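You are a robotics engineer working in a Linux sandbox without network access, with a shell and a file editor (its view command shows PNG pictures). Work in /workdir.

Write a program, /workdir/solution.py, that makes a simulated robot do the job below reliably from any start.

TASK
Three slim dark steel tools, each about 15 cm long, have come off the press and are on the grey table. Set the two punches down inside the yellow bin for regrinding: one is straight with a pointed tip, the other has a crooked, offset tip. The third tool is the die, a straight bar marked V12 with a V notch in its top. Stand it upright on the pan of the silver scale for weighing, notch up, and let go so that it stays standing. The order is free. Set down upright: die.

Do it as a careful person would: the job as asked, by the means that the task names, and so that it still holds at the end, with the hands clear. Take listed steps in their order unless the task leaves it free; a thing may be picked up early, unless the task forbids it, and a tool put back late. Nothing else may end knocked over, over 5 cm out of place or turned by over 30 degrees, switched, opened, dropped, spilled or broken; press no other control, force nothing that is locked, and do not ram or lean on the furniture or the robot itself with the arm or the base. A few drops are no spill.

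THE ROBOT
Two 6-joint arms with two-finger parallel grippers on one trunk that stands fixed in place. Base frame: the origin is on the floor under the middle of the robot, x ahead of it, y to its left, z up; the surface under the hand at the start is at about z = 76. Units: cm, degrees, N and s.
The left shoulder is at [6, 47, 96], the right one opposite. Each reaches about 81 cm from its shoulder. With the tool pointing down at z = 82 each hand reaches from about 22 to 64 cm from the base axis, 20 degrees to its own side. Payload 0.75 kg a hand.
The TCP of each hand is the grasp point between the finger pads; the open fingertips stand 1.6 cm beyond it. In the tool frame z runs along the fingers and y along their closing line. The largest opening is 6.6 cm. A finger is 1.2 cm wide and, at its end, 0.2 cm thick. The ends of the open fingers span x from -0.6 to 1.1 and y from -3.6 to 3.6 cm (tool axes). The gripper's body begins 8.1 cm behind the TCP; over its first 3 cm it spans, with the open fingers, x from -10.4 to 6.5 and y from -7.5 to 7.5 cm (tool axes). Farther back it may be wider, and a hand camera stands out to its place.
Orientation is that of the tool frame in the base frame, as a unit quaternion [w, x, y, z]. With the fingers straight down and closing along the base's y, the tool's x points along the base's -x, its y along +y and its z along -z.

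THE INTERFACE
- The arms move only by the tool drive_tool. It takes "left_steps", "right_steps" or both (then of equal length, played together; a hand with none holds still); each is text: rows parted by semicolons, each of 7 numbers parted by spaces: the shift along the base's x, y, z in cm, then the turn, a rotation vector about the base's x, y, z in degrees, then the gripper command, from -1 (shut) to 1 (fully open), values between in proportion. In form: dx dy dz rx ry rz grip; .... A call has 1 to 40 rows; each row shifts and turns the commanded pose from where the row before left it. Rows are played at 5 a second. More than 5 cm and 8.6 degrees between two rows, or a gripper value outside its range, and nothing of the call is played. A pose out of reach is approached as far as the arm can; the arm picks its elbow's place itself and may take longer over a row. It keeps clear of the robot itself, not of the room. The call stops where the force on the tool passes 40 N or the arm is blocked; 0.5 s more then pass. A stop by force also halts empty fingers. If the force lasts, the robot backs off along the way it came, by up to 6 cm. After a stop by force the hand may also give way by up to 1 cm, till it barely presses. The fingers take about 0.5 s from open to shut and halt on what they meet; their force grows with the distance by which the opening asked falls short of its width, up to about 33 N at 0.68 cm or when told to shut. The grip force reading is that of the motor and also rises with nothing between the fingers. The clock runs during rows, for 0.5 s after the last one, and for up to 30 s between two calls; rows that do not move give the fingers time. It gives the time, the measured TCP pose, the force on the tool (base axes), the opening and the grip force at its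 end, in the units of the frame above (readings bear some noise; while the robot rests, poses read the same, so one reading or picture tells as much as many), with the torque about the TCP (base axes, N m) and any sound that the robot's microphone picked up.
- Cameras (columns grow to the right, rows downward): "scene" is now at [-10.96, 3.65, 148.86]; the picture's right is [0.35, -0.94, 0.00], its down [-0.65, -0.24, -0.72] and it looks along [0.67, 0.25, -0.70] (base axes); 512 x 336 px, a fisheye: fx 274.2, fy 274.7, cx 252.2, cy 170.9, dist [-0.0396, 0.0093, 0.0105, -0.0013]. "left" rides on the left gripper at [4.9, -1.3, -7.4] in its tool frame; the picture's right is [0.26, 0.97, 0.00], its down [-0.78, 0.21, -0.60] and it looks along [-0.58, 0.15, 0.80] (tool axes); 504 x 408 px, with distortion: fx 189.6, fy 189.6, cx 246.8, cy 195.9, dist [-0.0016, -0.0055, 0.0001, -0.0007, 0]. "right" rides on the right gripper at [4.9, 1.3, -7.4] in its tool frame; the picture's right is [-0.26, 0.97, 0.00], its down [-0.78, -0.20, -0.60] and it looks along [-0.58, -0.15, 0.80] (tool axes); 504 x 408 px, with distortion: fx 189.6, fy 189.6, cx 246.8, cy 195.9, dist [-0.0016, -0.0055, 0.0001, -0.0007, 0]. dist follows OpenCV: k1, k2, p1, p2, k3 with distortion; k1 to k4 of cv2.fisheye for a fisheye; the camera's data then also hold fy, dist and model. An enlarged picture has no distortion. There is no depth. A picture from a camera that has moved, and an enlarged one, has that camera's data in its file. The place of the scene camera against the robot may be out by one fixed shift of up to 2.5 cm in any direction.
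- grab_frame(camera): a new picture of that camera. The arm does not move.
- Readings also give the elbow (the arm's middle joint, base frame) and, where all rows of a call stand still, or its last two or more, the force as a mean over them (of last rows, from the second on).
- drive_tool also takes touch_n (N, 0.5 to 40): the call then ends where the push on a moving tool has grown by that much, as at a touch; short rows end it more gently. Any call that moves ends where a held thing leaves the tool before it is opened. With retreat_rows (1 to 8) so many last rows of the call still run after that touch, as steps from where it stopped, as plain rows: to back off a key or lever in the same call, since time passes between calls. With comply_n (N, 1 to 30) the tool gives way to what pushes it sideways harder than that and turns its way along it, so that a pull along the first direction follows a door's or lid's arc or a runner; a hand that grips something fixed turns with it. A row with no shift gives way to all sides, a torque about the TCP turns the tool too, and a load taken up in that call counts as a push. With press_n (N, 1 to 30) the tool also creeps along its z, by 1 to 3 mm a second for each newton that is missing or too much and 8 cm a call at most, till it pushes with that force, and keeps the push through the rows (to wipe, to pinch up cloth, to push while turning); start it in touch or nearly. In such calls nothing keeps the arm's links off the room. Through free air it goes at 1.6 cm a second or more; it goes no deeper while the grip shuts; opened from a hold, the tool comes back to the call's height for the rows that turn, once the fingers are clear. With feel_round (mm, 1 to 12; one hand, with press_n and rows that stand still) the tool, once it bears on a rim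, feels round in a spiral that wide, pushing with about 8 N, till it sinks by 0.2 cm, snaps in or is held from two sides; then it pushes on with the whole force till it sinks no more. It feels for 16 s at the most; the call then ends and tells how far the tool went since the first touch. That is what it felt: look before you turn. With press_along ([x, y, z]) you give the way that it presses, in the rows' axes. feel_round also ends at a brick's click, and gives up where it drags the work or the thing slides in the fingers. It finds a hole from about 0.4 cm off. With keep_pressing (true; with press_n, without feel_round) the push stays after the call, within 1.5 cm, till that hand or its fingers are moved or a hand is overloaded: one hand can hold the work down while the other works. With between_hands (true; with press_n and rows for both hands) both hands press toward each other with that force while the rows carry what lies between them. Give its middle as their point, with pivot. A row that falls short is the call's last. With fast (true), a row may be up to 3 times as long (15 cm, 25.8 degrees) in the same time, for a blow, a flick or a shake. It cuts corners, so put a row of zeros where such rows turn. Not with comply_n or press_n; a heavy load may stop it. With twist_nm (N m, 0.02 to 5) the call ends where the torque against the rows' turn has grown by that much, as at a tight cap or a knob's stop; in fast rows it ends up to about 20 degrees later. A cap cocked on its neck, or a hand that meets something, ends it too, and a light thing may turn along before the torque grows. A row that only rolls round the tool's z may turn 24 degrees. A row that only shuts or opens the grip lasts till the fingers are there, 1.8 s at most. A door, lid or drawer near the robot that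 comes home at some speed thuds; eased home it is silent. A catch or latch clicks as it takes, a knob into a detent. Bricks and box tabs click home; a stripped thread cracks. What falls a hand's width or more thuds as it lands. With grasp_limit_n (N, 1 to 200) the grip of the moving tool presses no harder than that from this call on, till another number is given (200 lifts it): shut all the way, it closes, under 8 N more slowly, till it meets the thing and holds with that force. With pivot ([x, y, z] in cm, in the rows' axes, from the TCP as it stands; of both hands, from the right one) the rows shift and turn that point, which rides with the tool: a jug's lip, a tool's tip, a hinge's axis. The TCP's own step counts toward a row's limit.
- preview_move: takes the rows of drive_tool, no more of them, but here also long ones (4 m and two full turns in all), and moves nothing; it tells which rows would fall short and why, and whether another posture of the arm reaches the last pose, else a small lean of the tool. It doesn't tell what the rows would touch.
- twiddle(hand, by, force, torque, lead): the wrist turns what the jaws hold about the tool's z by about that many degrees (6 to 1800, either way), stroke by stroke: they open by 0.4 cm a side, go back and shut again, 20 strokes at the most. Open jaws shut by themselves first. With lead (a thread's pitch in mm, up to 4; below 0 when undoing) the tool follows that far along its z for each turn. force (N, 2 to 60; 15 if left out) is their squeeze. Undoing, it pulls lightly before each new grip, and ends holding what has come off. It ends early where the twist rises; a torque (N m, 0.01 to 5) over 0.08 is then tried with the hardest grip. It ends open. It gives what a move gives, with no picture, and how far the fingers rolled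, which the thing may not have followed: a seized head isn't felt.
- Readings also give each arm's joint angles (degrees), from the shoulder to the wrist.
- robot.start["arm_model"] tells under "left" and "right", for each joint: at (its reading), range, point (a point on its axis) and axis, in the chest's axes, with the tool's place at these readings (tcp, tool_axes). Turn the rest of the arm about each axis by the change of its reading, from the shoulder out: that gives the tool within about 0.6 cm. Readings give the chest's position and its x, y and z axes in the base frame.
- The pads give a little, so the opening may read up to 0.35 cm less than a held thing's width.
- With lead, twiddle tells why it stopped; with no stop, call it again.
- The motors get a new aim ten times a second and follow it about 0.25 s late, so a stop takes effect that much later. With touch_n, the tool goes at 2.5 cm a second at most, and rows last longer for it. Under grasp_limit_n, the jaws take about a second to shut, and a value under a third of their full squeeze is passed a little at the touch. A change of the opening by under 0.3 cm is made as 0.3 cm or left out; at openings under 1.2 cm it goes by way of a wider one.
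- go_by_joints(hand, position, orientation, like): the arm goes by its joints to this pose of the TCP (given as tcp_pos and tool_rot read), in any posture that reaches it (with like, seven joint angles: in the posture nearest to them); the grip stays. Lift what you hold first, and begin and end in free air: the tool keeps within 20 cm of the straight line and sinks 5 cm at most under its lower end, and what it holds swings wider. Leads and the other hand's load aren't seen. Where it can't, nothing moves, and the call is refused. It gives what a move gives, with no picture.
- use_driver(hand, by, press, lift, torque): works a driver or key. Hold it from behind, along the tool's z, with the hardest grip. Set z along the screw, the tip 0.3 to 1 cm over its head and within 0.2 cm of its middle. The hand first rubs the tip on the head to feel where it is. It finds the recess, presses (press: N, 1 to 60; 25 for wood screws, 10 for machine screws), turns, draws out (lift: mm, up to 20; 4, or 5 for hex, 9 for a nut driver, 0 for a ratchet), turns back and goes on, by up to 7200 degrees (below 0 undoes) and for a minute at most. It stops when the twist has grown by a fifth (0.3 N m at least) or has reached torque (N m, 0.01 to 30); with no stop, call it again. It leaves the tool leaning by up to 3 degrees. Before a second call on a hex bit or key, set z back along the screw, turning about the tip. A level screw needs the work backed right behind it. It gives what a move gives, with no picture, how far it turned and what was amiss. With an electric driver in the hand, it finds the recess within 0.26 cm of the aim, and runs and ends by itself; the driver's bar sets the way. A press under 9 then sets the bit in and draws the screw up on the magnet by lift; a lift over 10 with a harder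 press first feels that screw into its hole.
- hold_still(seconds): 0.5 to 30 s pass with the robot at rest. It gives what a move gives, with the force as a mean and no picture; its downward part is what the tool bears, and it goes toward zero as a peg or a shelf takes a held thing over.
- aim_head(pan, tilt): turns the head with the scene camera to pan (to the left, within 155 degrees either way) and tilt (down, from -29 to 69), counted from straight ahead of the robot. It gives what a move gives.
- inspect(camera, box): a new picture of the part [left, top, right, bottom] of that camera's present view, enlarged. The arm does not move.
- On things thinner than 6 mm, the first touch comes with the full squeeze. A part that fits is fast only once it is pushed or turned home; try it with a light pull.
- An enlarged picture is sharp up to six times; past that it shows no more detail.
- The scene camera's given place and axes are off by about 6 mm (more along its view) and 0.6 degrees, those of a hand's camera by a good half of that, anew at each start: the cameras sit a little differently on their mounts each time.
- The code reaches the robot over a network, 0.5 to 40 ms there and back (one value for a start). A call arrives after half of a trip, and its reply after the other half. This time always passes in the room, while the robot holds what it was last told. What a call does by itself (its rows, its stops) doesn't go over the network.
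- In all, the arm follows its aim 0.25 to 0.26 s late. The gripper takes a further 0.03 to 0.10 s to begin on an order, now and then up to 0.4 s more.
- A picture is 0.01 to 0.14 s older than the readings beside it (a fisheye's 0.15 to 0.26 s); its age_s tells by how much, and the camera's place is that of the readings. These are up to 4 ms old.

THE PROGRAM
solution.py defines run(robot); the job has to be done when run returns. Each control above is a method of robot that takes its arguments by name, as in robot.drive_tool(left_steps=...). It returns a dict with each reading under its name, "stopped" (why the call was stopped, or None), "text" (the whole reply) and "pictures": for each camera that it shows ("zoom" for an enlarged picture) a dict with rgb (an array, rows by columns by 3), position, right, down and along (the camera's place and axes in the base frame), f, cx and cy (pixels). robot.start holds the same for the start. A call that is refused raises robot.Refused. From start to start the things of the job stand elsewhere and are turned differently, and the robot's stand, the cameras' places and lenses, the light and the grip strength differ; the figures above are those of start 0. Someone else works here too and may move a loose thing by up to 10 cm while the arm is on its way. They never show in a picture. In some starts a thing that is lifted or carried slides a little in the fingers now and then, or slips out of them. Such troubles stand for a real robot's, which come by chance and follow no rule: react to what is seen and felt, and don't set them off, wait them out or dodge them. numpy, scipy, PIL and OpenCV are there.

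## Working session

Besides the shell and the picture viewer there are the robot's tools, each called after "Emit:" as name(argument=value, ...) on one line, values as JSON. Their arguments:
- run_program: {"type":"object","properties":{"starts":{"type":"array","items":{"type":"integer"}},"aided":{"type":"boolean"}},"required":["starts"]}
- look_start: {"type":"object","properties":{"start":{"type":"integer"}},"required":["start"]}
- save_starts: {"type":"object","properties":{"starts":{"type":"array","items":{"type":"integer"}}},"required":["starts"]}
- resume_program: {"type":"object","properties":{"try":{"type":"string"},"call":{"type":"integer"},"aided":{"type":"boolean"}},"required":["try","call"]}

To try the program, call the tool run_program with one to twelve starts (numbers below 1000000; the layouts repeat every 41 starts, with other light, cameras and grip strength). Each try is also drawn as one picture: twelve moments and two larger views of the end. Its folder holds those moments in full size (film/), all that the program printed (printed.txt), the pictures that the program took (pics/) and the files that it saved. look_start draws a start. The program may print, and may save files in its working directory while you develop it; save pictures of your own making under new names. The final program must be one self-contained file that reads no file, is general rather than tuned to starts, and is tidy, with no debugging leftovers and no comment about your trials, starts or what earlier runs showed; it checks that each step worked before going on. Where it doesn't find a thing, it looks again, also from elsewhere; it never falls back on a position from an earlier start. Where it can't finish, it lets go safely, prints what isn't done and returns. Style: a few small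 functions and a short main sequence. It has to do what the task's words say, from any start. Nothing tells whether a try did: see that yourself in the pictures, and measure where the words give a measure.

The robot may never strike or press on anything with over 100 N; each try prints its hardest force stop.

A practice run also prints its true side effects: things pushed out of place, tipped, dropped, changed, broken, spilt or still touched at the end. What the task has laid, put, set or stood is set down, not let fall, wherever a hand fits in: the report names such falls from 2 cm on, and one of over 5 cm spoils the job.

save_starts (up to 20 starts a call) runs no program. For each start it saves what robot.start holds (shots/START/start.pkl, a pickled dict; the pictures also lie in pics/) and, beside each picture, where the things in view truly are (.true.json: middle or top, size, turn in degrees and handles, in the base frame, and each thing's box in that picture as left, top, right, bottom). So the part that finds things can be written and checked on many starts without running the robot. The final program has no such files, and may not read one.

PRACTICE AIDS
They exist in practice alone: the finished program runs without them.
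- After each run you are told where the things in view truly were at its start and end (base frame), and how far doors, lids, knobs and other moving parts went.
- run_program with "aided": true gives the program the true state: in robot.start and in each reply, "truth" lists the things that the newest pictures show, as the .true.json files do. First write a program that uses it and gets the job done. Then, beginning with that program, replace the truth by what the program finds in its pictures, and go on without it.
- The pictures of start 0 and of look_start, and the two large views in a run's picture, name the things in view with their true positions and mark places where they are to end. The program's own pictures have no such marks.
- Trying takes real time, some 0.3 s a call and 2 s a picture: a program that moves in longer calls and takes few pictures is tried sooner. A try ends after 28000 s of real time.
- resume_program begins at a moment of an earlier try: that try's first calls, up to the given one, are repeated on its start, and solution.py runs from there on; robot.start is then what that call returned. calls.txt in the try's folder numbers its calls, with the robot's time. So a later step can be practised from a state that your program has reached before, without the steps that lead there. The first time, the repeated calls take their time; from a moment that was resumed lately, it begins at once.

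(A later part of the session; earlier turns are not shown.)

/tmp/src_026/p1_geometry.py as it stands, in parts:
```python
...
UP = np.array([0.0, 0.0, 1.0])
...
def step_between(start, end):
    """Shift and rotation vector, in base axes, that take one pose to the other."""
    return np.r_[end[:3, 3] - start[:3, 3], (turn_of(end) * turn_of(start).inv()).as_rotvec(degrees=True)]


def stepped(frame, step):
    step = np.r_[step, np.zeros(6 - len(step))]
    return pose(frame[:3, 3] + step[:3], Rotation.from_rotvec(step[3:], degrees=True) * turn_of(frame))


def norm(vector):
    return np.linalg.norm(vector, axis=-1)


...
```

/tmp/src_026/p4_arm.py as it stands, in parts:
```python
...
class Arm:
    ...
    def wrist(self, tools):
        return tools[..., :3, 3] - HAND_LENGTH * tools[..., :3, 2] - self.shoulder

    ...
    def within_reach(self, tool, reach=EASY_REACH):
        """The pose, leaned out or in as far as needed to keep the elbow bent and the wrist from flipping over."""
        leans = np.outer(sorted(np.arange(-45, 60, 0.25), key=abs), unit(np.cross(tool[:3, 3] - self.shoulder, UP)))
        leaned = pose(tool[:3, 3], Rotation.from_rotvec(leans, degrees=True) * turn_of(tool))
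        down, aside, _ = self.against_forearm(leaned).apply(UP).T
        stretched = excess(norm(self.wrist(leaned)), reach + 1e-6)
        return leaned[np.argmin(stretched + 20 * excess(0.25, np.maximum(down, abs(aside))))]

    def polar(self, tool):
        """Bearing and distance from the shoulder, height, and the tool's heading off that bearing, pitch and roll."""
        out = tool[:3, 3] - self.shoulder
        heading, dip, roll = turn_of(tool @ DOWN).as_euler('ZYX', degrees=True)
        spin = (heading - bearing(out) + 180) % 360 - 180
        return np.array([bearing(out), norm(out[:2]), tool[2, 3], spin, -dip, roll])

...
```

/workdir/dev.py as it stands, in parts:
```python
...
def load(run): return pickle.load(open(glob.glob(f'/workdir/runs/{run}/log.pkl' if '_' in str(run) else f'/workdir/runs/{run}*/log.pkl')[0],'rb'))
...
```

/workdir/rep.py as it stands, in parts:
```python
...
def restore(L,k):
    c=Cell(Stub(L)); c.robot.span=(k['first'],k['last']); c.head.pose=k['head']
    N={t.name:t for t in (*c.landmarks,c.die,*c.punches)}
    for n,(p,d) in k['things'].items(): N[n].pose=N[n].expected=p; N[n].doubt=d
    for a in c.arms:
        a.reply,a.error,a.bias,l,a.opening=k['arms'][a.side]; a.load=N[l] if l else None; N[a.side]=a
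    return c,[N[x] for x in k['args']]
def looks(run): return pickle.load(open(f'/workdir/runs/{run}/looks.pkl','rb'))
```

```bash
cd /workdir; python3 - <<'E'
from rep import *
L=load('026_start152')
for n in (70,71,72):
    print(L[n][2]['text'][:900]); rows=np.array([r.split() for r in L[n][1]['right_steps'].split(';')],float); print(np.cumsum(rows[:16,:6],0)[::2].round(1))
E
awk '{n=substr($0,2)+0} n>=92&&n<=215' runs/026_start152/dbg.txt | grep -v '  orient' | sed 's/  */ /g; s/the force on the tool passed its limit/LIM/; s/| TRUE None yaw None tilt None low 0//' | cut -c1-160 | head -60
python3 -c "
import cv2,numpy as np,glob
fs=sorted(glob.glob('runs/026_start152/o0*.jpg')); print(fs)
ims=[cv2.imread(f) for f in fs if any(k in f for k in ('o038','o043','o063','o069'))]
W=max(i.shape[1] for i in ims)
cv2.imwrite('v/a.jpg',cv2.resize(np.vstack([np.pad(i,((0,0),(0,W-i.shape[1]),(0,0))) for i in ims]),None,fx=.8,fy=.8,interpolation=cv2.INTER_AREA))"
```

```text
time_s: 80.1
left_tcp_pos: [48.09, 2.53, 101.91]
left_tool_rot: [0.316, 0.384, 0.856, -0.139]
left_ft_force: [-5.1, 5.3, -3.4]
left_torque: [-0.31, -0.2, 0.01]
left_grip_width: 6.6
left_grip_force: 0.0
left_joint angles: [46.2, 26.0, 0.0, 70.1, 1.6, 43.7, -3.0]
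left_elbow: [18.8, 33.62, 120.4]
right_tcp_pos: [62.34, -16.72, 91.38]
right_tool_rot: [0.289, -0.32, 0.896, 0.107]
right_ft_force: [0.1, 1.3, -1.3]
right_torque: [0.05, -0.31, -0.03]
right_grip_width: 1.27
right_grip_force: 33.5
right_joint angles: [25.7, 39.3, 0.0, 65.9, 12.8, 40.5, -20.9]
right_elbow: [27.3, -36.79, 115.4]
right joints allow a turn about the tool's z of: [190.0, -150.0]
chest position: [0.0, 0.01, 96.0]
chest axes: [[1.0, 0.0, -0.0001], [0.0, 1.0, 0.0], [0.0001, 0.0, 1.0]]
head pan, tilt: [-0.1, 46.0]
stops so far: 1, the hardest at 40 N
stopped in row 5 (right hand): the force on the tool passed its limit at 4
[[  0.    0.    1.6   1.2  -2.2  -0. ]
 [  0.    0.    4.7   2.5  -4.6  -0. ]
 [  0.    0.    7.8   3.9  -7.3   0. ]
 [  0.    0.   10.9   5.5 -10.4   0. ]
 [ -2.8  -1.5  10.9   1.6  -1.5  -5.7]
 [ -5.7  -3.   10.9   1.4  -1.1 -11.4]
 [ -8.5  -4.5  10.9   1.8  -1.8 -17.1]
 [-11.4  -6.1  10.9   2.   -2.6 -22.8]]
time_s: 82.6
left_tcp_pos: [48.1, 2.53, 101.95]
left_tool_rot: [0.316, 0.384, 0.856, -0.139]
left_ft_force: [-3.3, 3.4, -2.9]
left_torque: [-0.28, -0.2, 0.03]
left_grip_width: 6.6
left_grip_force: 0.1
left_joint angles: [46.2, 26.0, 0.0, 70.1, 1.6, 43.7, -3.0]
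left_elbow: [18.8, 33.62, 120.4]
right_tcp_pos: [62.1, -16.77, 91.5]
right_tool_rot: [0.28, -0.321, 0.898, 0.107]
right_ft_force: [-0.3, -0.2, -1.6]
right_torque: [0.18, -0.37, -0.1]
right_grip_width: 1.27
right_grip_force: 33.1
right_joint angles: [25.7, 39.3, 0.0, 65.4, 12.7, 42.2, -20.6]
right_elbow: [27.3, -36.79, 115.51]
right joints allow a turn about the tool's z of: [190.0, -150.0]
chest position: [0.0, 0.01, 96.0]
chest axes: [[1.0, 0.0, -0.0001], [0.0, 1.0, 0.0], [0.0001, 0.0, 1.0]]
head pan, tilt: [-0.1, 46.0]
stops so far: 2, the hardest at 40 N
stopped in row 10 (right hand): the force on the tool passed its limit at 4
[[ 0.   0.   0.8  0.1 -0.2  0. ]
 [ 0.   0.   2.4  0.7 -1.3  0. ]
 [ 0.   0.   4.   1.3 -2.4  0. ]
 [ 0.   0.   5.6  2.  -3.8  0. ]
 [ 0.   0.   7.2  2.7 -5.1  0. ]
 [ 0.   0.   8.8  3.4 -6.4  0. ]
 [ 0.   0.  10.4  4.2 -7.9  0. ]
 [ 0.   0.  12.   5.2 -9.7  0. ]]
time_s: 86.1
left_tcp_pos: [48.11, 2.51, 102.0]
left_tool_rot: [0.316, 0.384, 0.856, -0.139]
left_ft_force: [-2.0, 3.1, -2.3]
left_torque: [-0.19, -0.15, 0.01]
left_grip_width: 6.6
left_grip_force: 0.0
left_joint angles: [46.2, 26.0, 0.0, 70.0, 1.6, 43.7, -3.0]
left_elbow: [18.8, 33.62, 120.4]
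right_tcp_pos: [61.88, -16.85, 91.6]
right_tool_rot: [0.273, -0.322, 0.9, 0.107]
right_ft_force: [5.1, 2.7, -1.0]
right_torque: [-0.05, -0.19, 0.0]
right_grip_width: 1.27
right_grip_force: 33.0
right_joint angles: [25.6, 39.2, 0.0, 65.0, 12.6, 43.4, -20.4]
right_elbow: [27.2, -36.79, 115.52]
right joints allow a turn about the tool's z of: [190.0, -150.0]
chest position: [0.0, 0.01, 96.0]
chest axes: [[1.0, 0.0, -0.0001], [0.0, 1.0, 0.0], [0.0001, 0.0, 1.0]]
head pan, tilt: [-0.1, 46.0]
stops so far: 3, the hardest at 40 N
stopped in row 14 (right hand): the force on the tool passed its limit at 40
[[ 0.   0.   0.5  0.2 -0.4  0. ]
 [ 0.   0.   1.5  0.6 -1.1  0. ]
 [ 0.   0.   2.5  0.9 -1.8  0. ]
 [ 0.   0.   3.5  1.3 -2.4  0. ]
 [ 0.   0.   4.5  1.6 -3.1  0. ]
 [ 0.   0.   5.4  2.1 -4.   0. ]
 [ 0.   0.   6.4  2.6 -4.9  0. ]
 [ 0.   0.   7.4  3.1 -5.7  0. ]]
[ 92 142.8] r 8 d [0. 0. 0. 0. 0. 0.] at [ 41.5 -25. 94.3] q [124. -53. 34. 81.] F [-3. -2. -2.] w 1.1 32.8 
[ 96 142.8] look_at_load 0.73 0.68 [0.69, 0.6] die at [ 40.6 -26.2 86.9] az -6 lean 14.2 low 79.48 ax [-14. 0.9]  [ 0.1 -0.2 -0.4 0.2 -0.3 -0.7] 1.1s
[ 96 142.8] >> carry_to_pan right left
[ 97 148.5] r 19 d [21.1 11.2 2.9 -3.3 13.6 35.7] at [ 62.8 -13.8 95.8] q [ 31. 6. 71. -10.] F [-31. -16. -13.] w 1.1 32.9 
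[ 98 149.6] l 3 d [0. 0. 0. 0. 0. 0.] at [ 48.1 2.5 102. ] q [70. 2. 44. -3.] F [-0. 1. -0.] w 6.6 0.1 
[ 99 150.4] l 1 d [-1. 0.8 0.3 0.4 -0.6 0.3] at [ 47.4 3.3 101. ] q [73. 1. 43. -2.] F [ 17. -17. 2.] w 6.6 0.0 
[107 150.4] look_at_load 0.84 0.81 [0.74, 0.79, 0.72] die at [ 61.3 -15.7 89.7] az 33 lean 9.1 low 82.15 ax [-7.1 -5.6]  [ 0.1 -0.1 -0.4 -0.1 1.3 -0.7] [-0.1 0.
[108 157.5] r 18 d [-2.3 -1.8 -3.5 -5.6 7.2 0. ] at [ 60.4 -15.6 91.1] q [ 37. 5. 75. -10.] F [32. 17. 4.] w 1.1 33.2 
[113 157.5] look_at_load 0.82 0.77 [0.71, 0.75, 0.73] die at [ 58.4 -17.7 85.2] az 33 lean 5.1 low 77.69 ax [-4.1 -3. ]  [ 0.1 -0.2 -0.4 -0.3 1.3 -0.7] [-0.1 0.
[113 157.5] >> swing_plumb right
[114 160.8] r 31 d [-18.8 -9.2 2.2 10.5 -21.5 -34.1] at [ 60.2 -15.7 91.5] q [ 64. 7. 47. -14.] F [7. 4. 2.] w 1.1 33.3 STOP stopped in row 5 (right hand): LIM 
[115 163.3] r 40 d [-18. -10.3 11.9 6.1 -9. -36. ] at [ 60. -15.8 91.5] q [ 64. 7. 48. -14.] F [8. 5. 2.] w 1.1 32.9 STOP stopped in row 10 (right hand): LIM at
[116 166.2] r 40 d [ -6.8 -3.9 11.9 3.5 -3.1 -13.7] at [ 59.9 -15.9 91.5] q [ 64. 7. 48. -14.] F [3. 2. 1.] w 1.1 33.4 STOP stopped in row 11 (right hand): LIM 
[116 166.2] !! TROUBLE the right arm was stopped on its way
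[116 166.2] !! TROUBLE the right arm was stopped on its way
[116 166.2] >> stand_on_pan right
[116 166.2] >> swing_plumb right
[117 168.0] r 30 d [-18.3 -9. 1.8 6.2 -10.1 -34.3] at [ 59.8 -15.9 91.5] q [ 64. 7. 49. -14.] F [10. 5. 3.] w 1.1 32.6 STOP stopped in row 7 (right hand): LIM a
[118 170.6] r 40 d [-17.6 -10.1 12. 6.2 -10.4 -36.2] at [ 59.5 -16. 91.5] q [ 65. 7. 50. -14.] F [ 1. 1. -2.] w 1.1 32.8 STOP stopped in row 10 (right hand): LI
[119 174.8] r 40 d [ -6.9 -4. 11.9 3.7 -3.8 -14.5] at [ 59.6 -16.1 92.8] q [ 64. 7. 51. -14.] F [5. 3. 0.] w 1.1 33.7 STOP stopped in row 18 (right hand): LIM a
[119 174.8] !! TROUBLE the right arm was stopped on its way
[119 174.8] !! TROUBLE the right arm was stopped on its way
[119 174.8] >> put_back right
[120 176.3] r 28 d [-13. 6. 0.2 11.8 -12.7 33.1] at [ 59.5 -16.2 92.2] q [ 65. 7. 50. -14.] F [4. 3. 0.] w 1.1 32.7 STOP stopped in row 5 (right hand): LIM at 4
[121 178.9] r 40 d [-12.4 5.6 11.2 11.9 -12.9 32.1] at [ 59.4 -16.2 92.4] q [ 64. 8. 51. -14.] F [ 5. 2. -1.] w 1.1 32.7 STOP stopped in row 11 (right hand): LI
[122 182.9] r 40 d [ -5.5 -3.2 11. 11.2 -12.6 19.4] at [ 59.3 -16.3 92.9] q [ 64. 8. 51. -14.] F [ 4. 3. -1.] w 1.1 32.6 STOP stopped in row 17 (right hand): LI
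[123 186.3] r 21 d [ 0. 0. -4.2 0. 0. 0. ] at [ 59.3 -16.2 91.7] q [ 67. 8. 48. -15.] F [-8. -5. -1.] w 1.1 33.5 STOP stopped in row 14 (right hand): the force 
[123 186.3] >> let_go right 
[124 188.3] r 3 d [0. 0. 0. 0. 0. 0.] at [ 59.3 -16.2 91.7] q [ 67. 8. 48. -15.] F [2. 2. 1.] w 6.6 0.0 
[125 191.2] r 12 d [-3.9 -3.5 9.7 -0.1 -0. -0. ] at [ 55.8 -19.5 100.4] q [ 70. 8. 58. -15.] F [19. 10. 2.] w 6.6 0.1 
[125 191.2] >> die_on_pan die
[126 195.2] r 17 d [-25.9 -5.4 6. -16.6 20.6 7.2] at [ 29.9 -24.7 108. ] q [94. -1. 91. -3.] F [8. 7. 4.] w 6.6 0.2 
[127 198.6] l 14 d [-17.3 21.6 5.6 28.6 25.7 1.9] at [ 30.3 24.5 107.4] q [94. 0. 91. -4.] F [ 8. -9. 3.] w 6.6 0.0 
[141 198.6] search_for True 0.73 die at [ 47.1 -19.9 76.7] az -118 lean 90.0 low 76.00  12.6s
[141 198.6] >> pick left straight punch 
[142 217.3] r 21 d [ 0. -22.7 -1.9 2.1 1.3 -45. ] at [ 29.5 -47.7 106.6] q [114. 2. 89. -4.] F [-1. 1. -1.] w 6.6 0.2 
[143 218.6] l 3 d [0. 0. 0. 0. 0. 0.] at [ 30.2 24.7 107.4] q [94. 0. 91. -4.] F [ 6. -3. -0.] w 5.4 0.0 
[144 225.6] l 32 d [ 6. 9.8 -17.4 -7.5 29.3 135.4] at [35.6 34.4 90.9] q [128. 41. 57. 67.] F [1. 0. 7.] w 5.4 0.1 
[148 225.6] look_at True 0.71 [0.71, 0.81] straight punch at [35.9 31.2 76.7] az 90 lean 90.0 low 76.00  [-0.1 -0.2 0.3 0.8 1.5 0.6] 0.9s
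[149 229.0] l 9 d [ 0.3 0.2 -8.6 -3.3 0.3 0.8] at [36.2 34.6 82.2] q [132. 56. 46. 45.] F [1. 0. 7.] w 5.4 0.0 
[153 229.0] look_at False 0.20 [] straight punch none [ 0. -0.1 0.1 0.5 1.3 0.1] 1.1s
[153 229.0] !! TROUBLE the straight punch is not where it was
[153 229.0] >> punch_in_bin straight punch
[154 232.4] l 3 d [0. 0. 0. 0. 0. 0.] at [36.2 34.6 82.1] q [132. 56. 46. 45.] F [3. 0. 1.] w 6.6 0.1 
[155 237.6] l 23 d [ 1.1 -21.8 20.8 24.6 -16.8 -38.1] at [ 37.4 13. 102.5] q [72. 7. 87. 95.] F [-13. 13. -8.] w 6.6 0.1 
[158 237.6] look_in_bin 0.0 shown 1.00
[159 242.9] r 20 d [ 0.1 22.4 -0.6 -0.5 0.5 45. ] at [ 29.8 -25.3 106.2] q [100. 2. 87. -4.] F [-9. -8. -6.] w 6.6 0.1 
[160 247.5] l 20 d [ -7.3 11.6 4.2 2. -5.8 -97.3] at [ 30.1 24.1 106.1] q [94. 0. 92. -4.] F [ 12. -12. 6.] w 6.6 0.0 
[174 247.5] search_for True 0.72 straight punch at [40.9 39. 76.7] az 88 lean 90.0 low 76.00  5.7s
[174 247.5] >> pick left straight punch 
[175 259.7] r 20 d [ -0.1 -21.8 -0.7 -0.1 -0.1 -45.4] at [ 29.9 -47.1 105.1] q [116. 1. 87. -2.] F [11. 1. 4.] w 6.6 0.0 
[176 261.0] l 3 d [0. 0. 0. 0. 0. 0.] at [ 30.1 24.3 106.2] q [94. 1. 92. -4.] F [ 6. -4. 0.] w 5.4 0.0 
[177 268.6] l 35 d [ 11.3 18.2 -16.4 -19.4 22. 133.1] at [41.1 42.4 91.1] q [115. 36. 67. 58.] F [2. 1. 6.] w 5.4 0.0 
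[181 268.6] look_at True 0.62 [0.62, 0.77] straight punch at [40.7 39. 76.7] az 88 lean 90.0 low 76.00  [-0. -0. 0.4 -0. 1. 0.5] 1.0s
[182 272.2] l 9 d [-0.2 -0.2 -9. -2.7 1.4 0.3] at [41. 42.2 81.8] q [118. 44. 57. 45.] F [3. 1. 6.] w 5.4 0.1 
[186 272.2] look_at True 0.72 [0.72, 0.78] straight punch at [40.7 39. 76.7] az 88 lean 90.0 low 76.00  [ 0. 0. 0.4 -0.3 -0.1 0.4] 0.9s
[187 274.6] l 4 d [-0.3 -0.1 -2.4 0.4 1.1 0.1] at [40.7 42.3 79.4] q [119. 45. 54. 44.] F [-2. 0. 4.] w 5.4 0.0 
[188 278.4] l 19 d [ 0. 0. -2.8 0. 0. 0. ] at [40.5 42.2 77.4] q [119. 46. 52. 41.] F [-3. -2. 0.] w 5.4 0.0 STOP stopped in row 17 (left hand): the force on th
[192 278.4] look_at True 0.74 [0.74, 0.73] straight punch at [40.6 39. 76.7] az 88 lean 90.0 low 76.00  [ 0.1 0. 0.3 -0. -0.2 0.4] 0.7s
[193 280.6] l 3 d [0. 0. 0. 0. 0. 0.] at [40.5 42.2 77.4] q [118. 46. 52. 41.] F [-10. -2. 1.] w 2.38 33.0 
['runs/026_start152/o027_orient.jpg', 'runs/026_start152/o029_orient.jpg', 'runs/026_start152/o031_orient.jpg', 'runs/026_start152/o038_look_at.jpg', 'runs/026_start152/o043_look_at.jpg', 'runs/026_start152/o057_look_at_load.jpg', 'runs/026_start152/o063_look_at_load.jpg', 'runs/026_start152/o069_look_at_load.jpg', 'runs/026_start152/o096_look_at_load.jpg']
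```

View /workdir/v/a.jpg

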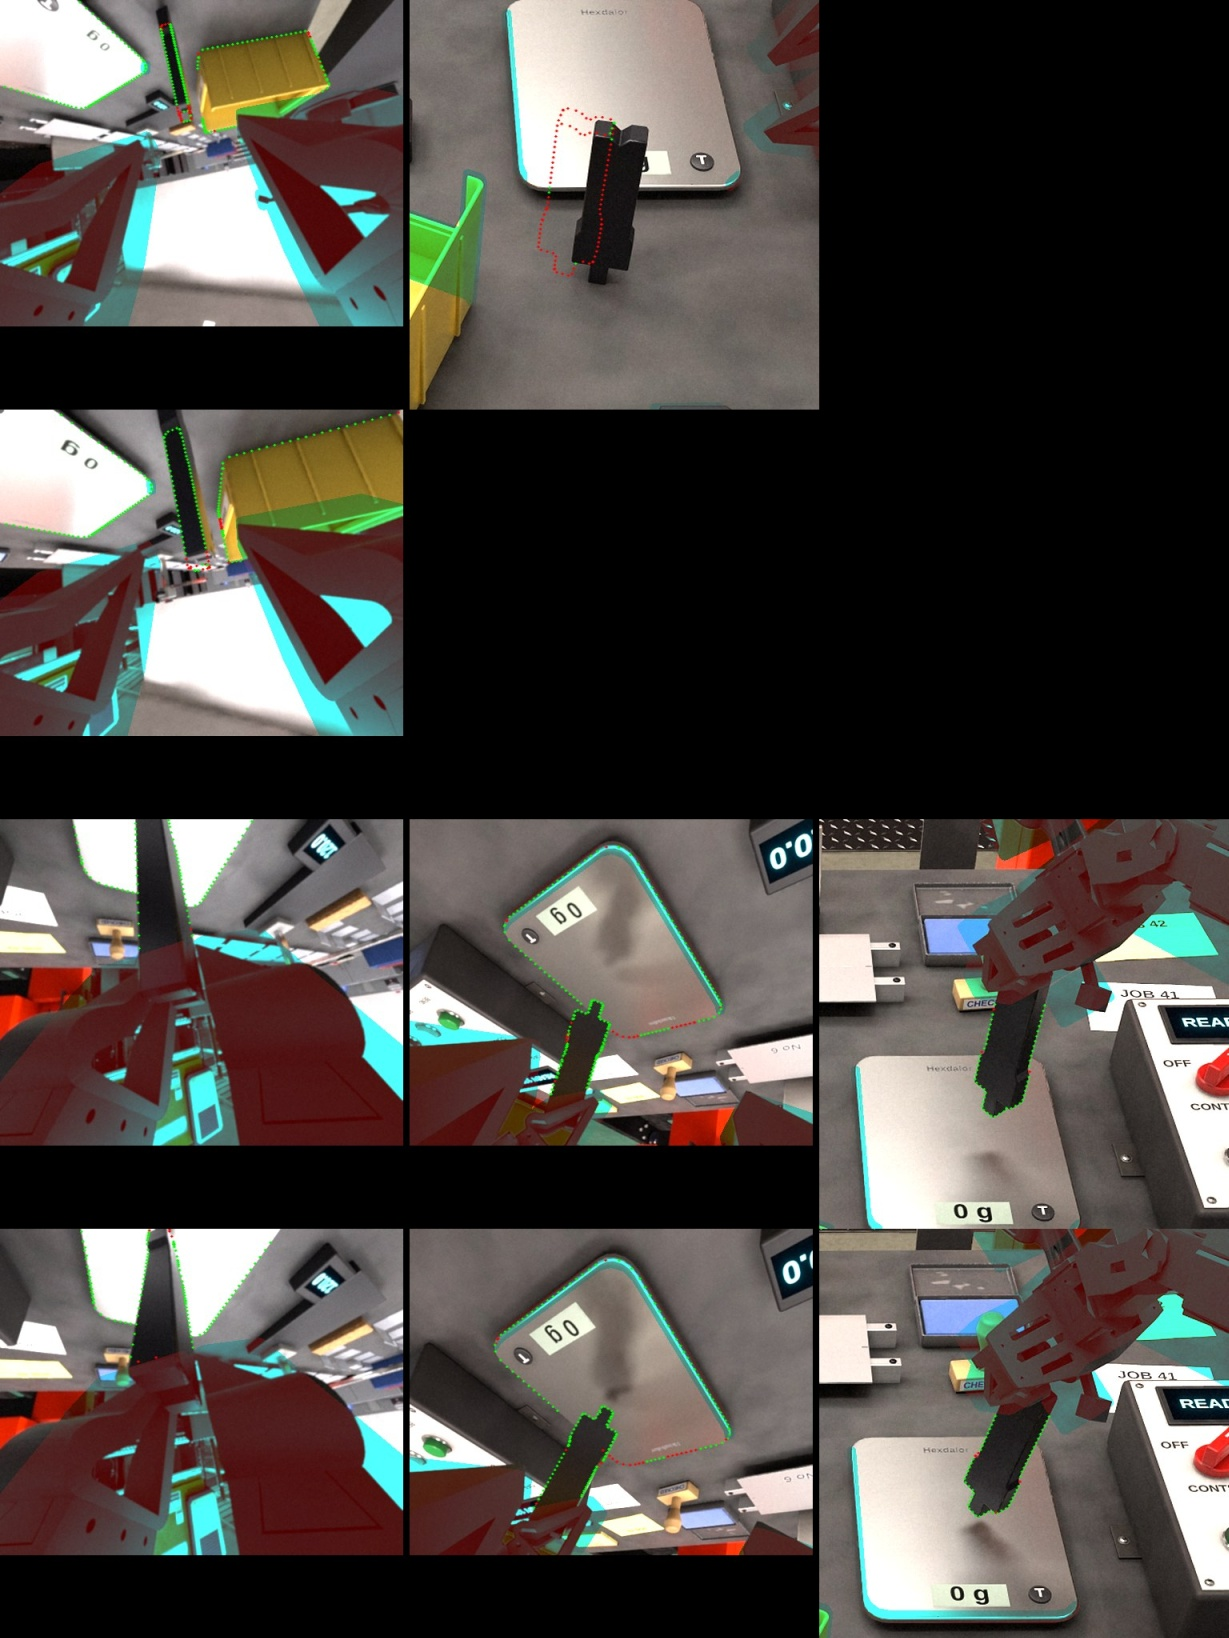

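```bash
cd /workdir; grep -n -E '^ *(68|69|70) ' runs/026_start152/calls.txt | cut -c1-150; grep -n -E '^ *(186|187) ' runs/026_start140/calls.txt | cut -c1-150; python3 - <<'E'
from rep import *
L=load('026_start152'); k=[k for k in looks('026_start152') if k['last']==69][0]; c,a=restore(L,k); arm=a[0]
print(norm(arm.wrist(arm.pose)),norm(arm.wrist(arm.read)),arm.polar(arm.pose),arm.shoulder)
for dz in (0,2,4,8,11):
    t=stepped(arm.pose,dz*UP); print(dz,norm(arm.wrist(t)),step_between(t,arm.within_reach(t)))
print(L[70][2]['stopped'])
E
cat > solution.py <<'E'
import numpy as np
def run(robot):
    def go(step,n):
        r=robot.drive_tool(right_steps=';'.join(' '.join('%.3f'%v for v in (*np.divide(step,n),-1)) for _ in range(n)))
        print(step,r['right_tcp_pos'],r['right_ft_force'],r['right_joint angles'],(r['stopped'] or '')[:60])
    go([0,0,11,5.5,-10.4,0],7)
    for i in range(4): go([0,0,2.75,0,0,0],2)
    go([0,0,-11,0,0,0],7)
    go([0,0,11,2.5,-4.5,0],7)
    go([-18,-9,0,0,0,-35],12)
E
```

```text
68:68 77.1 s inspect
69:69 77.6 s inspect
70:70 80.1 s drive_tool
186:186 237.4 s inspect
187:187 240.1 s drive_tool
55.062338891095685 54.332211397753916 [28.06 64.31 92.23 10.03 33.85  2.19] [  5.99 -46.99  96.  ]
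0 55.062338891095685 [ 0.    0.    0.    0.82 -1.54 -0.  ]
2 55.562322368442096 [ 0.    0.    0.    1.65 -3.09 -0.  ]
4 56.1291561471531 [ 0.    0.    0.    2.35 -4.41  0.  ]
8 57.45522757265103 [ 0.    0.    0.    4.23 -7.94  0.  ]
11 58.60946109332809 [  0.     0.     0.     5.88 -11.03  -0.  ]
stopped in row 5 (right hand): the force on the tool passed its limit at 40 N (the readings are from after the stop); the commanded pose is now the measured one
```

Emit:
resume_program(try="026_start152", call=69)

```text
start 152: the program ran to its end; ended at 88 s after 8 calls; force stops 2, the hardest at 40 N; side effects: die12 is still touched; picture: runs/027_start152/film.png
truly, at the start (base frame, cm): straight punch middle [36.0, 31.0, 76.7], turned -90.0 degrees; parts bin middle [35.5, 8.4, 82.2], turned 66.0 degrees; offset punch middle [31.5, -14.0, 76.7], turned -171.0 degrees; bending die middle [45.0, -11.8, 83.5], turned 168.0 degrees; parts scale pan top [64.8, -15.0, 77.8], turned -90.0 degrees; parts scale tare button middle [54.4, -20.5, 77.9], slid to -0.0 (shut 0.0, open 0.2); bend key middle [54.5, -35.0, 84.3], slid to -0.0 (shut 0.0, open 0.5)
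truly, at the end (base frame, cm): straight punch middle [36.0, 31.0, 76.7], turned -90.0 degrees; parts bin middle [35.5, 8.4, 82.2], turned 66.0 degrees; offset punch middle [31.5, -14.0, 76.7], turned -171.0 degrees; bending die middle [61.5, -17.1, 89.1], turned 117.0 degrees; parts scale pan top [64.8, -15.0, 77.8], turned -90.0 degrees; parts scale middle [63.0, -15.0, 76.9], turned -90.0 degrees; parts scale tare button middle [54.4, -20.5, 77.9], slid to -0.0 (shut 0.0, open 0.2); control switch middle [63.2, -35.0, 84.7], turned to 45.0 degrees (shut -45.0, open 45.0); gauge slider middle [70.7, 14.7, 92.0], slid to 0.0 (shut 0.0, open 9.8); rubber stamp middle [84.0, -20.0, 79.9], turned -84.0 degrees; angle dial middle [63.2, -43.5, 84.7], turned to -50.0 degrees (shut -50.0, open 50.0); aluminium blank middle [86.7, -1.5, 78.3], turned -90.0 degrees; height gauge middle [65.8, 11.8, 85.8], turned -90.0 degrees; job card middle [83.0, -36.0, 76.0], its own corners [[79.7, -29.4, 76.0], [78.8, -42.1, 76.0], [86.3, -42.6, 76.0], [87.2, -29.9, 76.0]], 100% lying open; other half of the number six blank middle [89.5, -1.5, 78.3], turned to -0.0 degrees (shut 0.0, open 90.0); regrip switch middle [63.2, -52.0, 84.7], turned to -45.0 degrees (shut -45.0, open 45.0)
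truly, parts that move: parts scale tare button slides from 0 (shut) to 2 (open) mm: -0 at the start, -0 to -0 on the way, -0 at the end; bend key slides from 0 (shut) to 5 (open) mm: -0 at the start, -0 to -0 on the way, -0 at the end; belt run key slides from 0 (shut) to 5 (open) mm: -0 at the start, -0 to -0 on the way, -0 at the end; belt stop key slides from 0 (shut) to 5 (open) mm: -0 at the start, -0 to -0 on the way, -0 at the end; control switch turns from -45 (shut) to 45 (open) degrees: 45 at the start, 45 to 45 on the way, 45 at the end; angle dial turns from -50 (shut) to 50 (open) degrees: -50 at the start, -50 to -50 on the way, -50 at the end; counter reset key slides from 0 (shut) to 5 (open) mm: -0 at the start, -0 to -0 on the way, -0 at the end; gauge slider slides from 0 (shut) to 98 (open) mm: 0 at the start, 0 to 0 on the way, 0 at the end
[0, 0, 11, 5.5, -10.4, 0] [62.34, -16.66, 91.71] [-2.2, -0.4, -2.8] [25.7, 39.3, 0.0, 65.3, 12.9, 41.3, -20.8] stopped in row 5 (right hand): the force on the tool passed 
[0, 0, 2.75, 0, 0, 0] [62.1, -16.75, 92.67] [-11.2, -4.9, -10.3] [25.6, 39.2, 0.0, 62.8, 12.2, 45.7, -19.7] 
[0, 0, 2.75, 0, 0, 0] [62.29, -16.75, 94.8] [-6.0, -3.0, -12.6] [25.6, 39.1, 0.0, 58.7, 11.3, 50.4, -18.4] 
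[0, 0, 2.75, 0, 0, 0] [62.53, -16.62, 97.61] [-8.9, -5.0, -13.0] [25.6, 39.0, 0.0, 53.6, 10.6, 55.3, -17.3] 
[0, 0, 2.75, 0, 0, 0] [62.66, -16.6, 101.57] [-18.8, -8.5, -13.2] [25.5, 38.7, 0.0, 46.7, 9.9, 61.4, -16.1] 
[0, 0, -11, 0, 0, 0] [62.54, -16.66, 92.21] [1.6, 0.6, 2.0] [25.6, 39.3, 0.0, 64.2, 12.5, 42.3, -20.3] 
[0, 0, 11, 2.5, -4.5, 0] [62.74, -16.43, 96.15] [25.8, 11.6, -19.9] [25.6, 39.1, 0.0, 56.7, 11.3, 50.9, -18.3] 
[-18, -9, 0, 0, 0, -35] [62.4, -16.59, 95.3] [-18.6, -8.6, -8.2] [25.8, 39.1, 0.0, 57.9, 10.4, 50.7, -17.3] stopped in row 2 (right hand): the force on the tool passed
```

```bash
cd /workdir; cat > solution.py <<'E'
import numpy as np
from scipy.spatial.transform import Rotation as R
def run(robot):
    def show(t,r): print(t,r['time_s'],r['right_tcp_pos'],r['right_ft_force'],r['right_joint angles'],(r['stopped'] or '')[:90]); return r
    def go(step,n):
        return show(step,robot.drive_tool(right_steps=';'.join(' '.join('%.3f'%v for v in (*np.divide(step,n),-1)) for _ in range(n))))
    r=go([0,0,6,0,0,0],4)
    p=np.array(r['right_tcp_pos'])+[-9,-5,4]
    try: r=show('joints',robot.go_by_joints(hand='right',position=list(map(float,p)),orientation=r['right_tool_rot'],like=r['right_joint angles']))
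    except robot.Refused as e: print(e)
    print(r['text'][-500:])
    go([9,5,-4,0,0,0],6)
    go([0,0,-6,0,0,0],4)
    go([0,0,4,0,0,0],3)
    go([0,0,0,10,-18,0],6)
    go([-9,-5,4,0,0,0],6)
E
```

```text
(no output)
```

Emit:
resume_program(try="026_start152", call=69)

```text
start 152: the program ran to its end; ended at 89 s after 7 calls; force stops 1, the hardest at 40 N; side effects: die12 tipped; die12 was dropped, not set down; bending die was let fall 6 cm into its place; picture: runs/028_start152/film.png
truly, at the start (base frame, cm): straight punch middle [36.0, 31.0, 76.7], turned -90.0 degrees; parts bin middle [35.5, 8.4, 82.2], turned 66.0 degrees; offset punch middle [31.5, -14.0, 76.7], turned -171.0 degrees; bending die middle [45.0, -11.8, 83.5], turned 168.0 degrees; parts scale pan top [64.8, -15.0, 77.8], turned -90.0 degrees; parts scale tare button middle [54.4, -20.5, 77.9], slid to -0.0 (shut 0.0, open 0.2); bend key middle [54.5, -35.0, 84.3], slid to -0.0 (shut 0.0, open 0.5)
truly, at the end (base frame, cm): straight punch middle [36.0, 31.0, 76.7], turned -90.0 degrees; parts bin middle [35.5, 8.4, 82.2], turned 66.0 degrees; offset punch middle [31.5, -14.0, 76.7], turned -171.0 degrees; bending die middle [55.1, -22.7, 78.6], turned 90.0 degrees; parts scale pan top [64.8, -15.0, 77.8], turned -90.0 degrees; parts scale tare button middle [54.4, -20.5, 77.8], slid to 0.08 (shut 0.0, open 0.2); parts scale middle [63.0, -15.0, 76.9], turned -90.0 degrees; bend key middle [54.5, -35.0, 84.3], slid to -0.0 (shut 0.0, open 0.5); control switch middle [63.2, -35.0, 84.7], turned to 45.0 degrees (shut -45.0, open 45.0); belt run key middle [54.5, -42.0, 84.3], slid to -0.0 (shut 0.0, open 0.5); angle dial middle [63.2, -43.5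, 84.7], turned to -50.0 degrees (shut -50.0, open 50.0); gauge slider middle [70.7, 14.7, 92.0], slid to 0.0 (shut 0.0, open 9.8); rubber stamp middle [84.0, -20.0, 79.9], turned -84.0 degrees; belt stop key middle [54.5, -49.0, 84.3], slid to -0.0 (shut 0.0, open 0.5); height gauge middle [65.8, 11.8, 85.8], turned -90.0 degrees; aluminium blank middle [86.7, -1.5, 78.3], turned -90.0 degrees
truly, parts that move: parts scale tare button slides from 0 (shut) to 2 (open) mm: -0 at the start, -0 to 0.8 on the way, 0.8 at the end; bend key slides from 0 (shut) to 5 (open) mm: -0 at the start, -0 to -0 on the way, -0 at the end; control switch turns from -45 (shut) to 45 (open) degrees: 45 at the start, 45 to 45 on the way, 45 at the end; gauge slider slides from 0 (shut) to 98 (open) mm: 0 at the start, 0 to 0 on the way, 0 at the end; belt run key slides from 0 (shut) to 5 (open) mm: -0 at the start, -0 to -0 on the way, -0 at the end; angle dial turns from -50 (shut) to 50 (open) degrees: -50 at the start, -50 to -50 on the way, -50 at the end; belt stop key slides from 0 (shut) to 5 (open) mm: -0 at the start, -0 to -0 on the way, -0 at the end; other half of the number six blank turns from 0 (shut) to 90 (open) degrees: -0 at the start, -0 to -0 on the way, -0 at the end
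[0, 0, 6, 0, 0, 0] 79.0 [62.48, -16.66, 95.87] [-10.0, -4.6, -11.5] [25.7, 39.1, 0.0, 56.7, 10.6, 52.1, -17.6] 
joints 80.0 [60.78, -17.66, 92.8] [-19.8, -10.0, -6.9] [25.5, 38.2, 0.0, 62.8, 10.7, 51.1, -18.3] stopped (right hand): the force on the tool passed its limit at 40 N (the readings are fro
_torque: [0.21, -0.22, 0.0]
right_grip_width: 1.3
right_grip_force: 33.2
right_joint angles: [25.5, 38.2, 0.0, 62.8, 10.7, 51.1, -18.3]
right_elbow: [27.0, -37.0, 115.89]
chest position: [0.0, 0.01, 96.0]
chest axes: [[1.0, -0.0001, -0.0001], [0.0001, 1.0, 0.0], [0.0001, 0.0, 1.0]]
head pan, tilt: [-0.1, 46.0]
stops so far: 1, the hardest at 40 N
stopped (right hand): the force on the tool passed its limit at 40 N (the readings are from after the stop); the commanded pose is now the measured one
[9, 5, -4, 0, 0, 0] 82.5 [66.74, -14.33, 90.46] [-0.9, -0.7, -0.2] [25.9, 66.5, 0.0, 13.4, 8.7, 71.7, -13.9] stopped in row 4 (right hand): the held thing left the tool; the commanded pose is now the
[0, 0, -6, 0, 0, 0] 83.9 [66.24, -14.66, 82.5] [35.6, 16.4, -6.0] [25.9, 64.2, 0.0, 32.6, 9.6, 56.7, -16.4] 
[0, 0, 4, 0, 0, 0] 85.1 [66.56, -14.44, 87.7] [-13.0, -5.1, -3.7] [25.9, 62.9, 0.0, 25.6, 9.2, 63.8, -15.3] 
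[0, 0, 0, 10, -18, 0] 86.8 [66.32, -14.28, 86.61] [23.8, 11.1, -7.3] [25.7, 48.3, 0.0, 64.4, 26.8, 21.9, -36.0] 
[-9, -5, 4, 0, 0, 0] 88.5 [57.85, -18.91, 91.65] [16.0, 6.6, -5.3] [25.1, 26.1, 0.0, 95.4, 45.3, 14.0, -55.6]
```

```bash
cd /workdir; cat > solution.py <<'E'
import numpy as np
def run(robot):
    def go(step,n,g):
        r=robot.drive_tool(right_steps=';'.join(' '.join('%.3f'%v for v in (*np.divide(step,n),g)) for _ in range(n)))
        print(step,r['time_s'],r['right_tcp_pos'],r['right_ft_force'],r['right_grip_width'],(r['stopped'] or '')[:90],[l for l in r['text'].split('\n') if 'sound' in l or 'heard' in l])
    for _ in range(3): go([0,0,-0.5,0,0,0],2,-1)
    go([0]*6,3,0.09)
    go([0,0,16,0,0,0],8,0.09)
E
```

```text
(no output)
```

Emit:
resume_program(try="026_start140", call=186)

```text
start 140: the program ran to its end; ended at 245 s after 5 calls; force stops 0; side effects: none; picture: runs/029_start140/film.png
truly, at the start (base frame, cm): straight punch middle [41.0, 31.0, 76.7], turned -90.0 degrees; parts bin middle [46.6, 8.3, 82.2], turned 95.0 degrees; offset punch middle [36.5, -14.0, 76.7], turned -171.0 degrees; bending die middle [48.7, -15.4, 83.5], turned 16.0 degrees; parts scale pan top [69.8, -15.0, 77.8], turned -90.0 degrees; parts scale tare button middle [59.4, -20.5, 77.9], slid to -0.0 (shut 0.0, open 0.2); bend key middle [59.5, -35.0, 84.3], slid to -0.0 (shut 0.0, open 0.5); belt run key middle [59.5, -42.0, 84.3], slid to -0.0 (shut 0.0, open 0.5)
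truly, at the end (base frame, cm): straight punch middle [45.6, 8.2, 77.1], turned -32.0 degrees; parts bin middle [46.6, 8.3, 82.2], turned 95.0 degrees; offset punch middle [45.8, 12.0, 77.1], turned 129.0 degrees; bending die middle [66.1, -15.0, 85.3], turned -61.0 degrees; parts scale pan top [69.8, -15.0, 77.8], turned -90.0 degrees; gauge slider middle [75.7, 14.7, 92.0], slid to 0.0 (shut 0.0, open 9.8); height gauge middle [70.8, 11.8, 85.8], turned -90.0 degrees; sanding block middle [70.0, 30.5, 77.5], turned -2.0 degrees; parts scale middle [68.0, -15.0, 76.9], turned -90.0 degrees
truly, parts that move: parts scale tare button slides from 0 (shut) to 2 (open) mm: -0 at the start, -0 to -0 on the way, -0 at the end; bend key slides from 0 (shut) to 5 (open) mm: -0 at the start, -0 to -0 on the way, -0 at the end; belt run key slides from 0 (shut) to 5 (open) mm: -0 at the start, -0 to -0 on the way, -0 at the end; belt stop key slides from 0 (shut) to 5 (open) mm: -0 at the start, -0 to -0 on the way, -0 at the end; control switch turns from -45 (shut) to 45 (open) degrees: 45 at the start, 45 to 45 on the way, 45 at the end; angle dial turns from -50 (shut) to 50 (open) degrees: -50 at the start, -50 to -50 on the way, -50 at the end; regrip switch turns from -45 (shut) to 45 (open) degrees: -45 at the start, -45 to -45 on the way, -45 at the end; counter reset key slides from 0 (shut) to 5 (open) mm: -0 at the start, -0 to -0 on the way, -0 at the end
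[0, 0, -0.5, 0, 0, 0] 238.3 [42.21, 9.03, 87.11] [-10.9, -15.7, 1.4] 1.78  []
[0, 0, -0.5, 0, 0, 0] 239.3 [42.3, 9.19, 87.12] [-2.2, -4.3, 3.8] 1.78  []
[0, 0, -0.5, 0, 0, 0] 240.2 [42.43, 9.28, 87.09] [2.0, 4.7, 6.9] 1.78  []
[0, 0, 0, 0, 0, 0] 242.3 [42.47, 9.25, 87.07] [2.7, 3.6, 0.4] 3.6  []
[0, 0, 16, 0, 0, 0] 244.6 [42.58, 9.32, 100.96] [-9.6, -15.6, -8.1] 3.6  []
```

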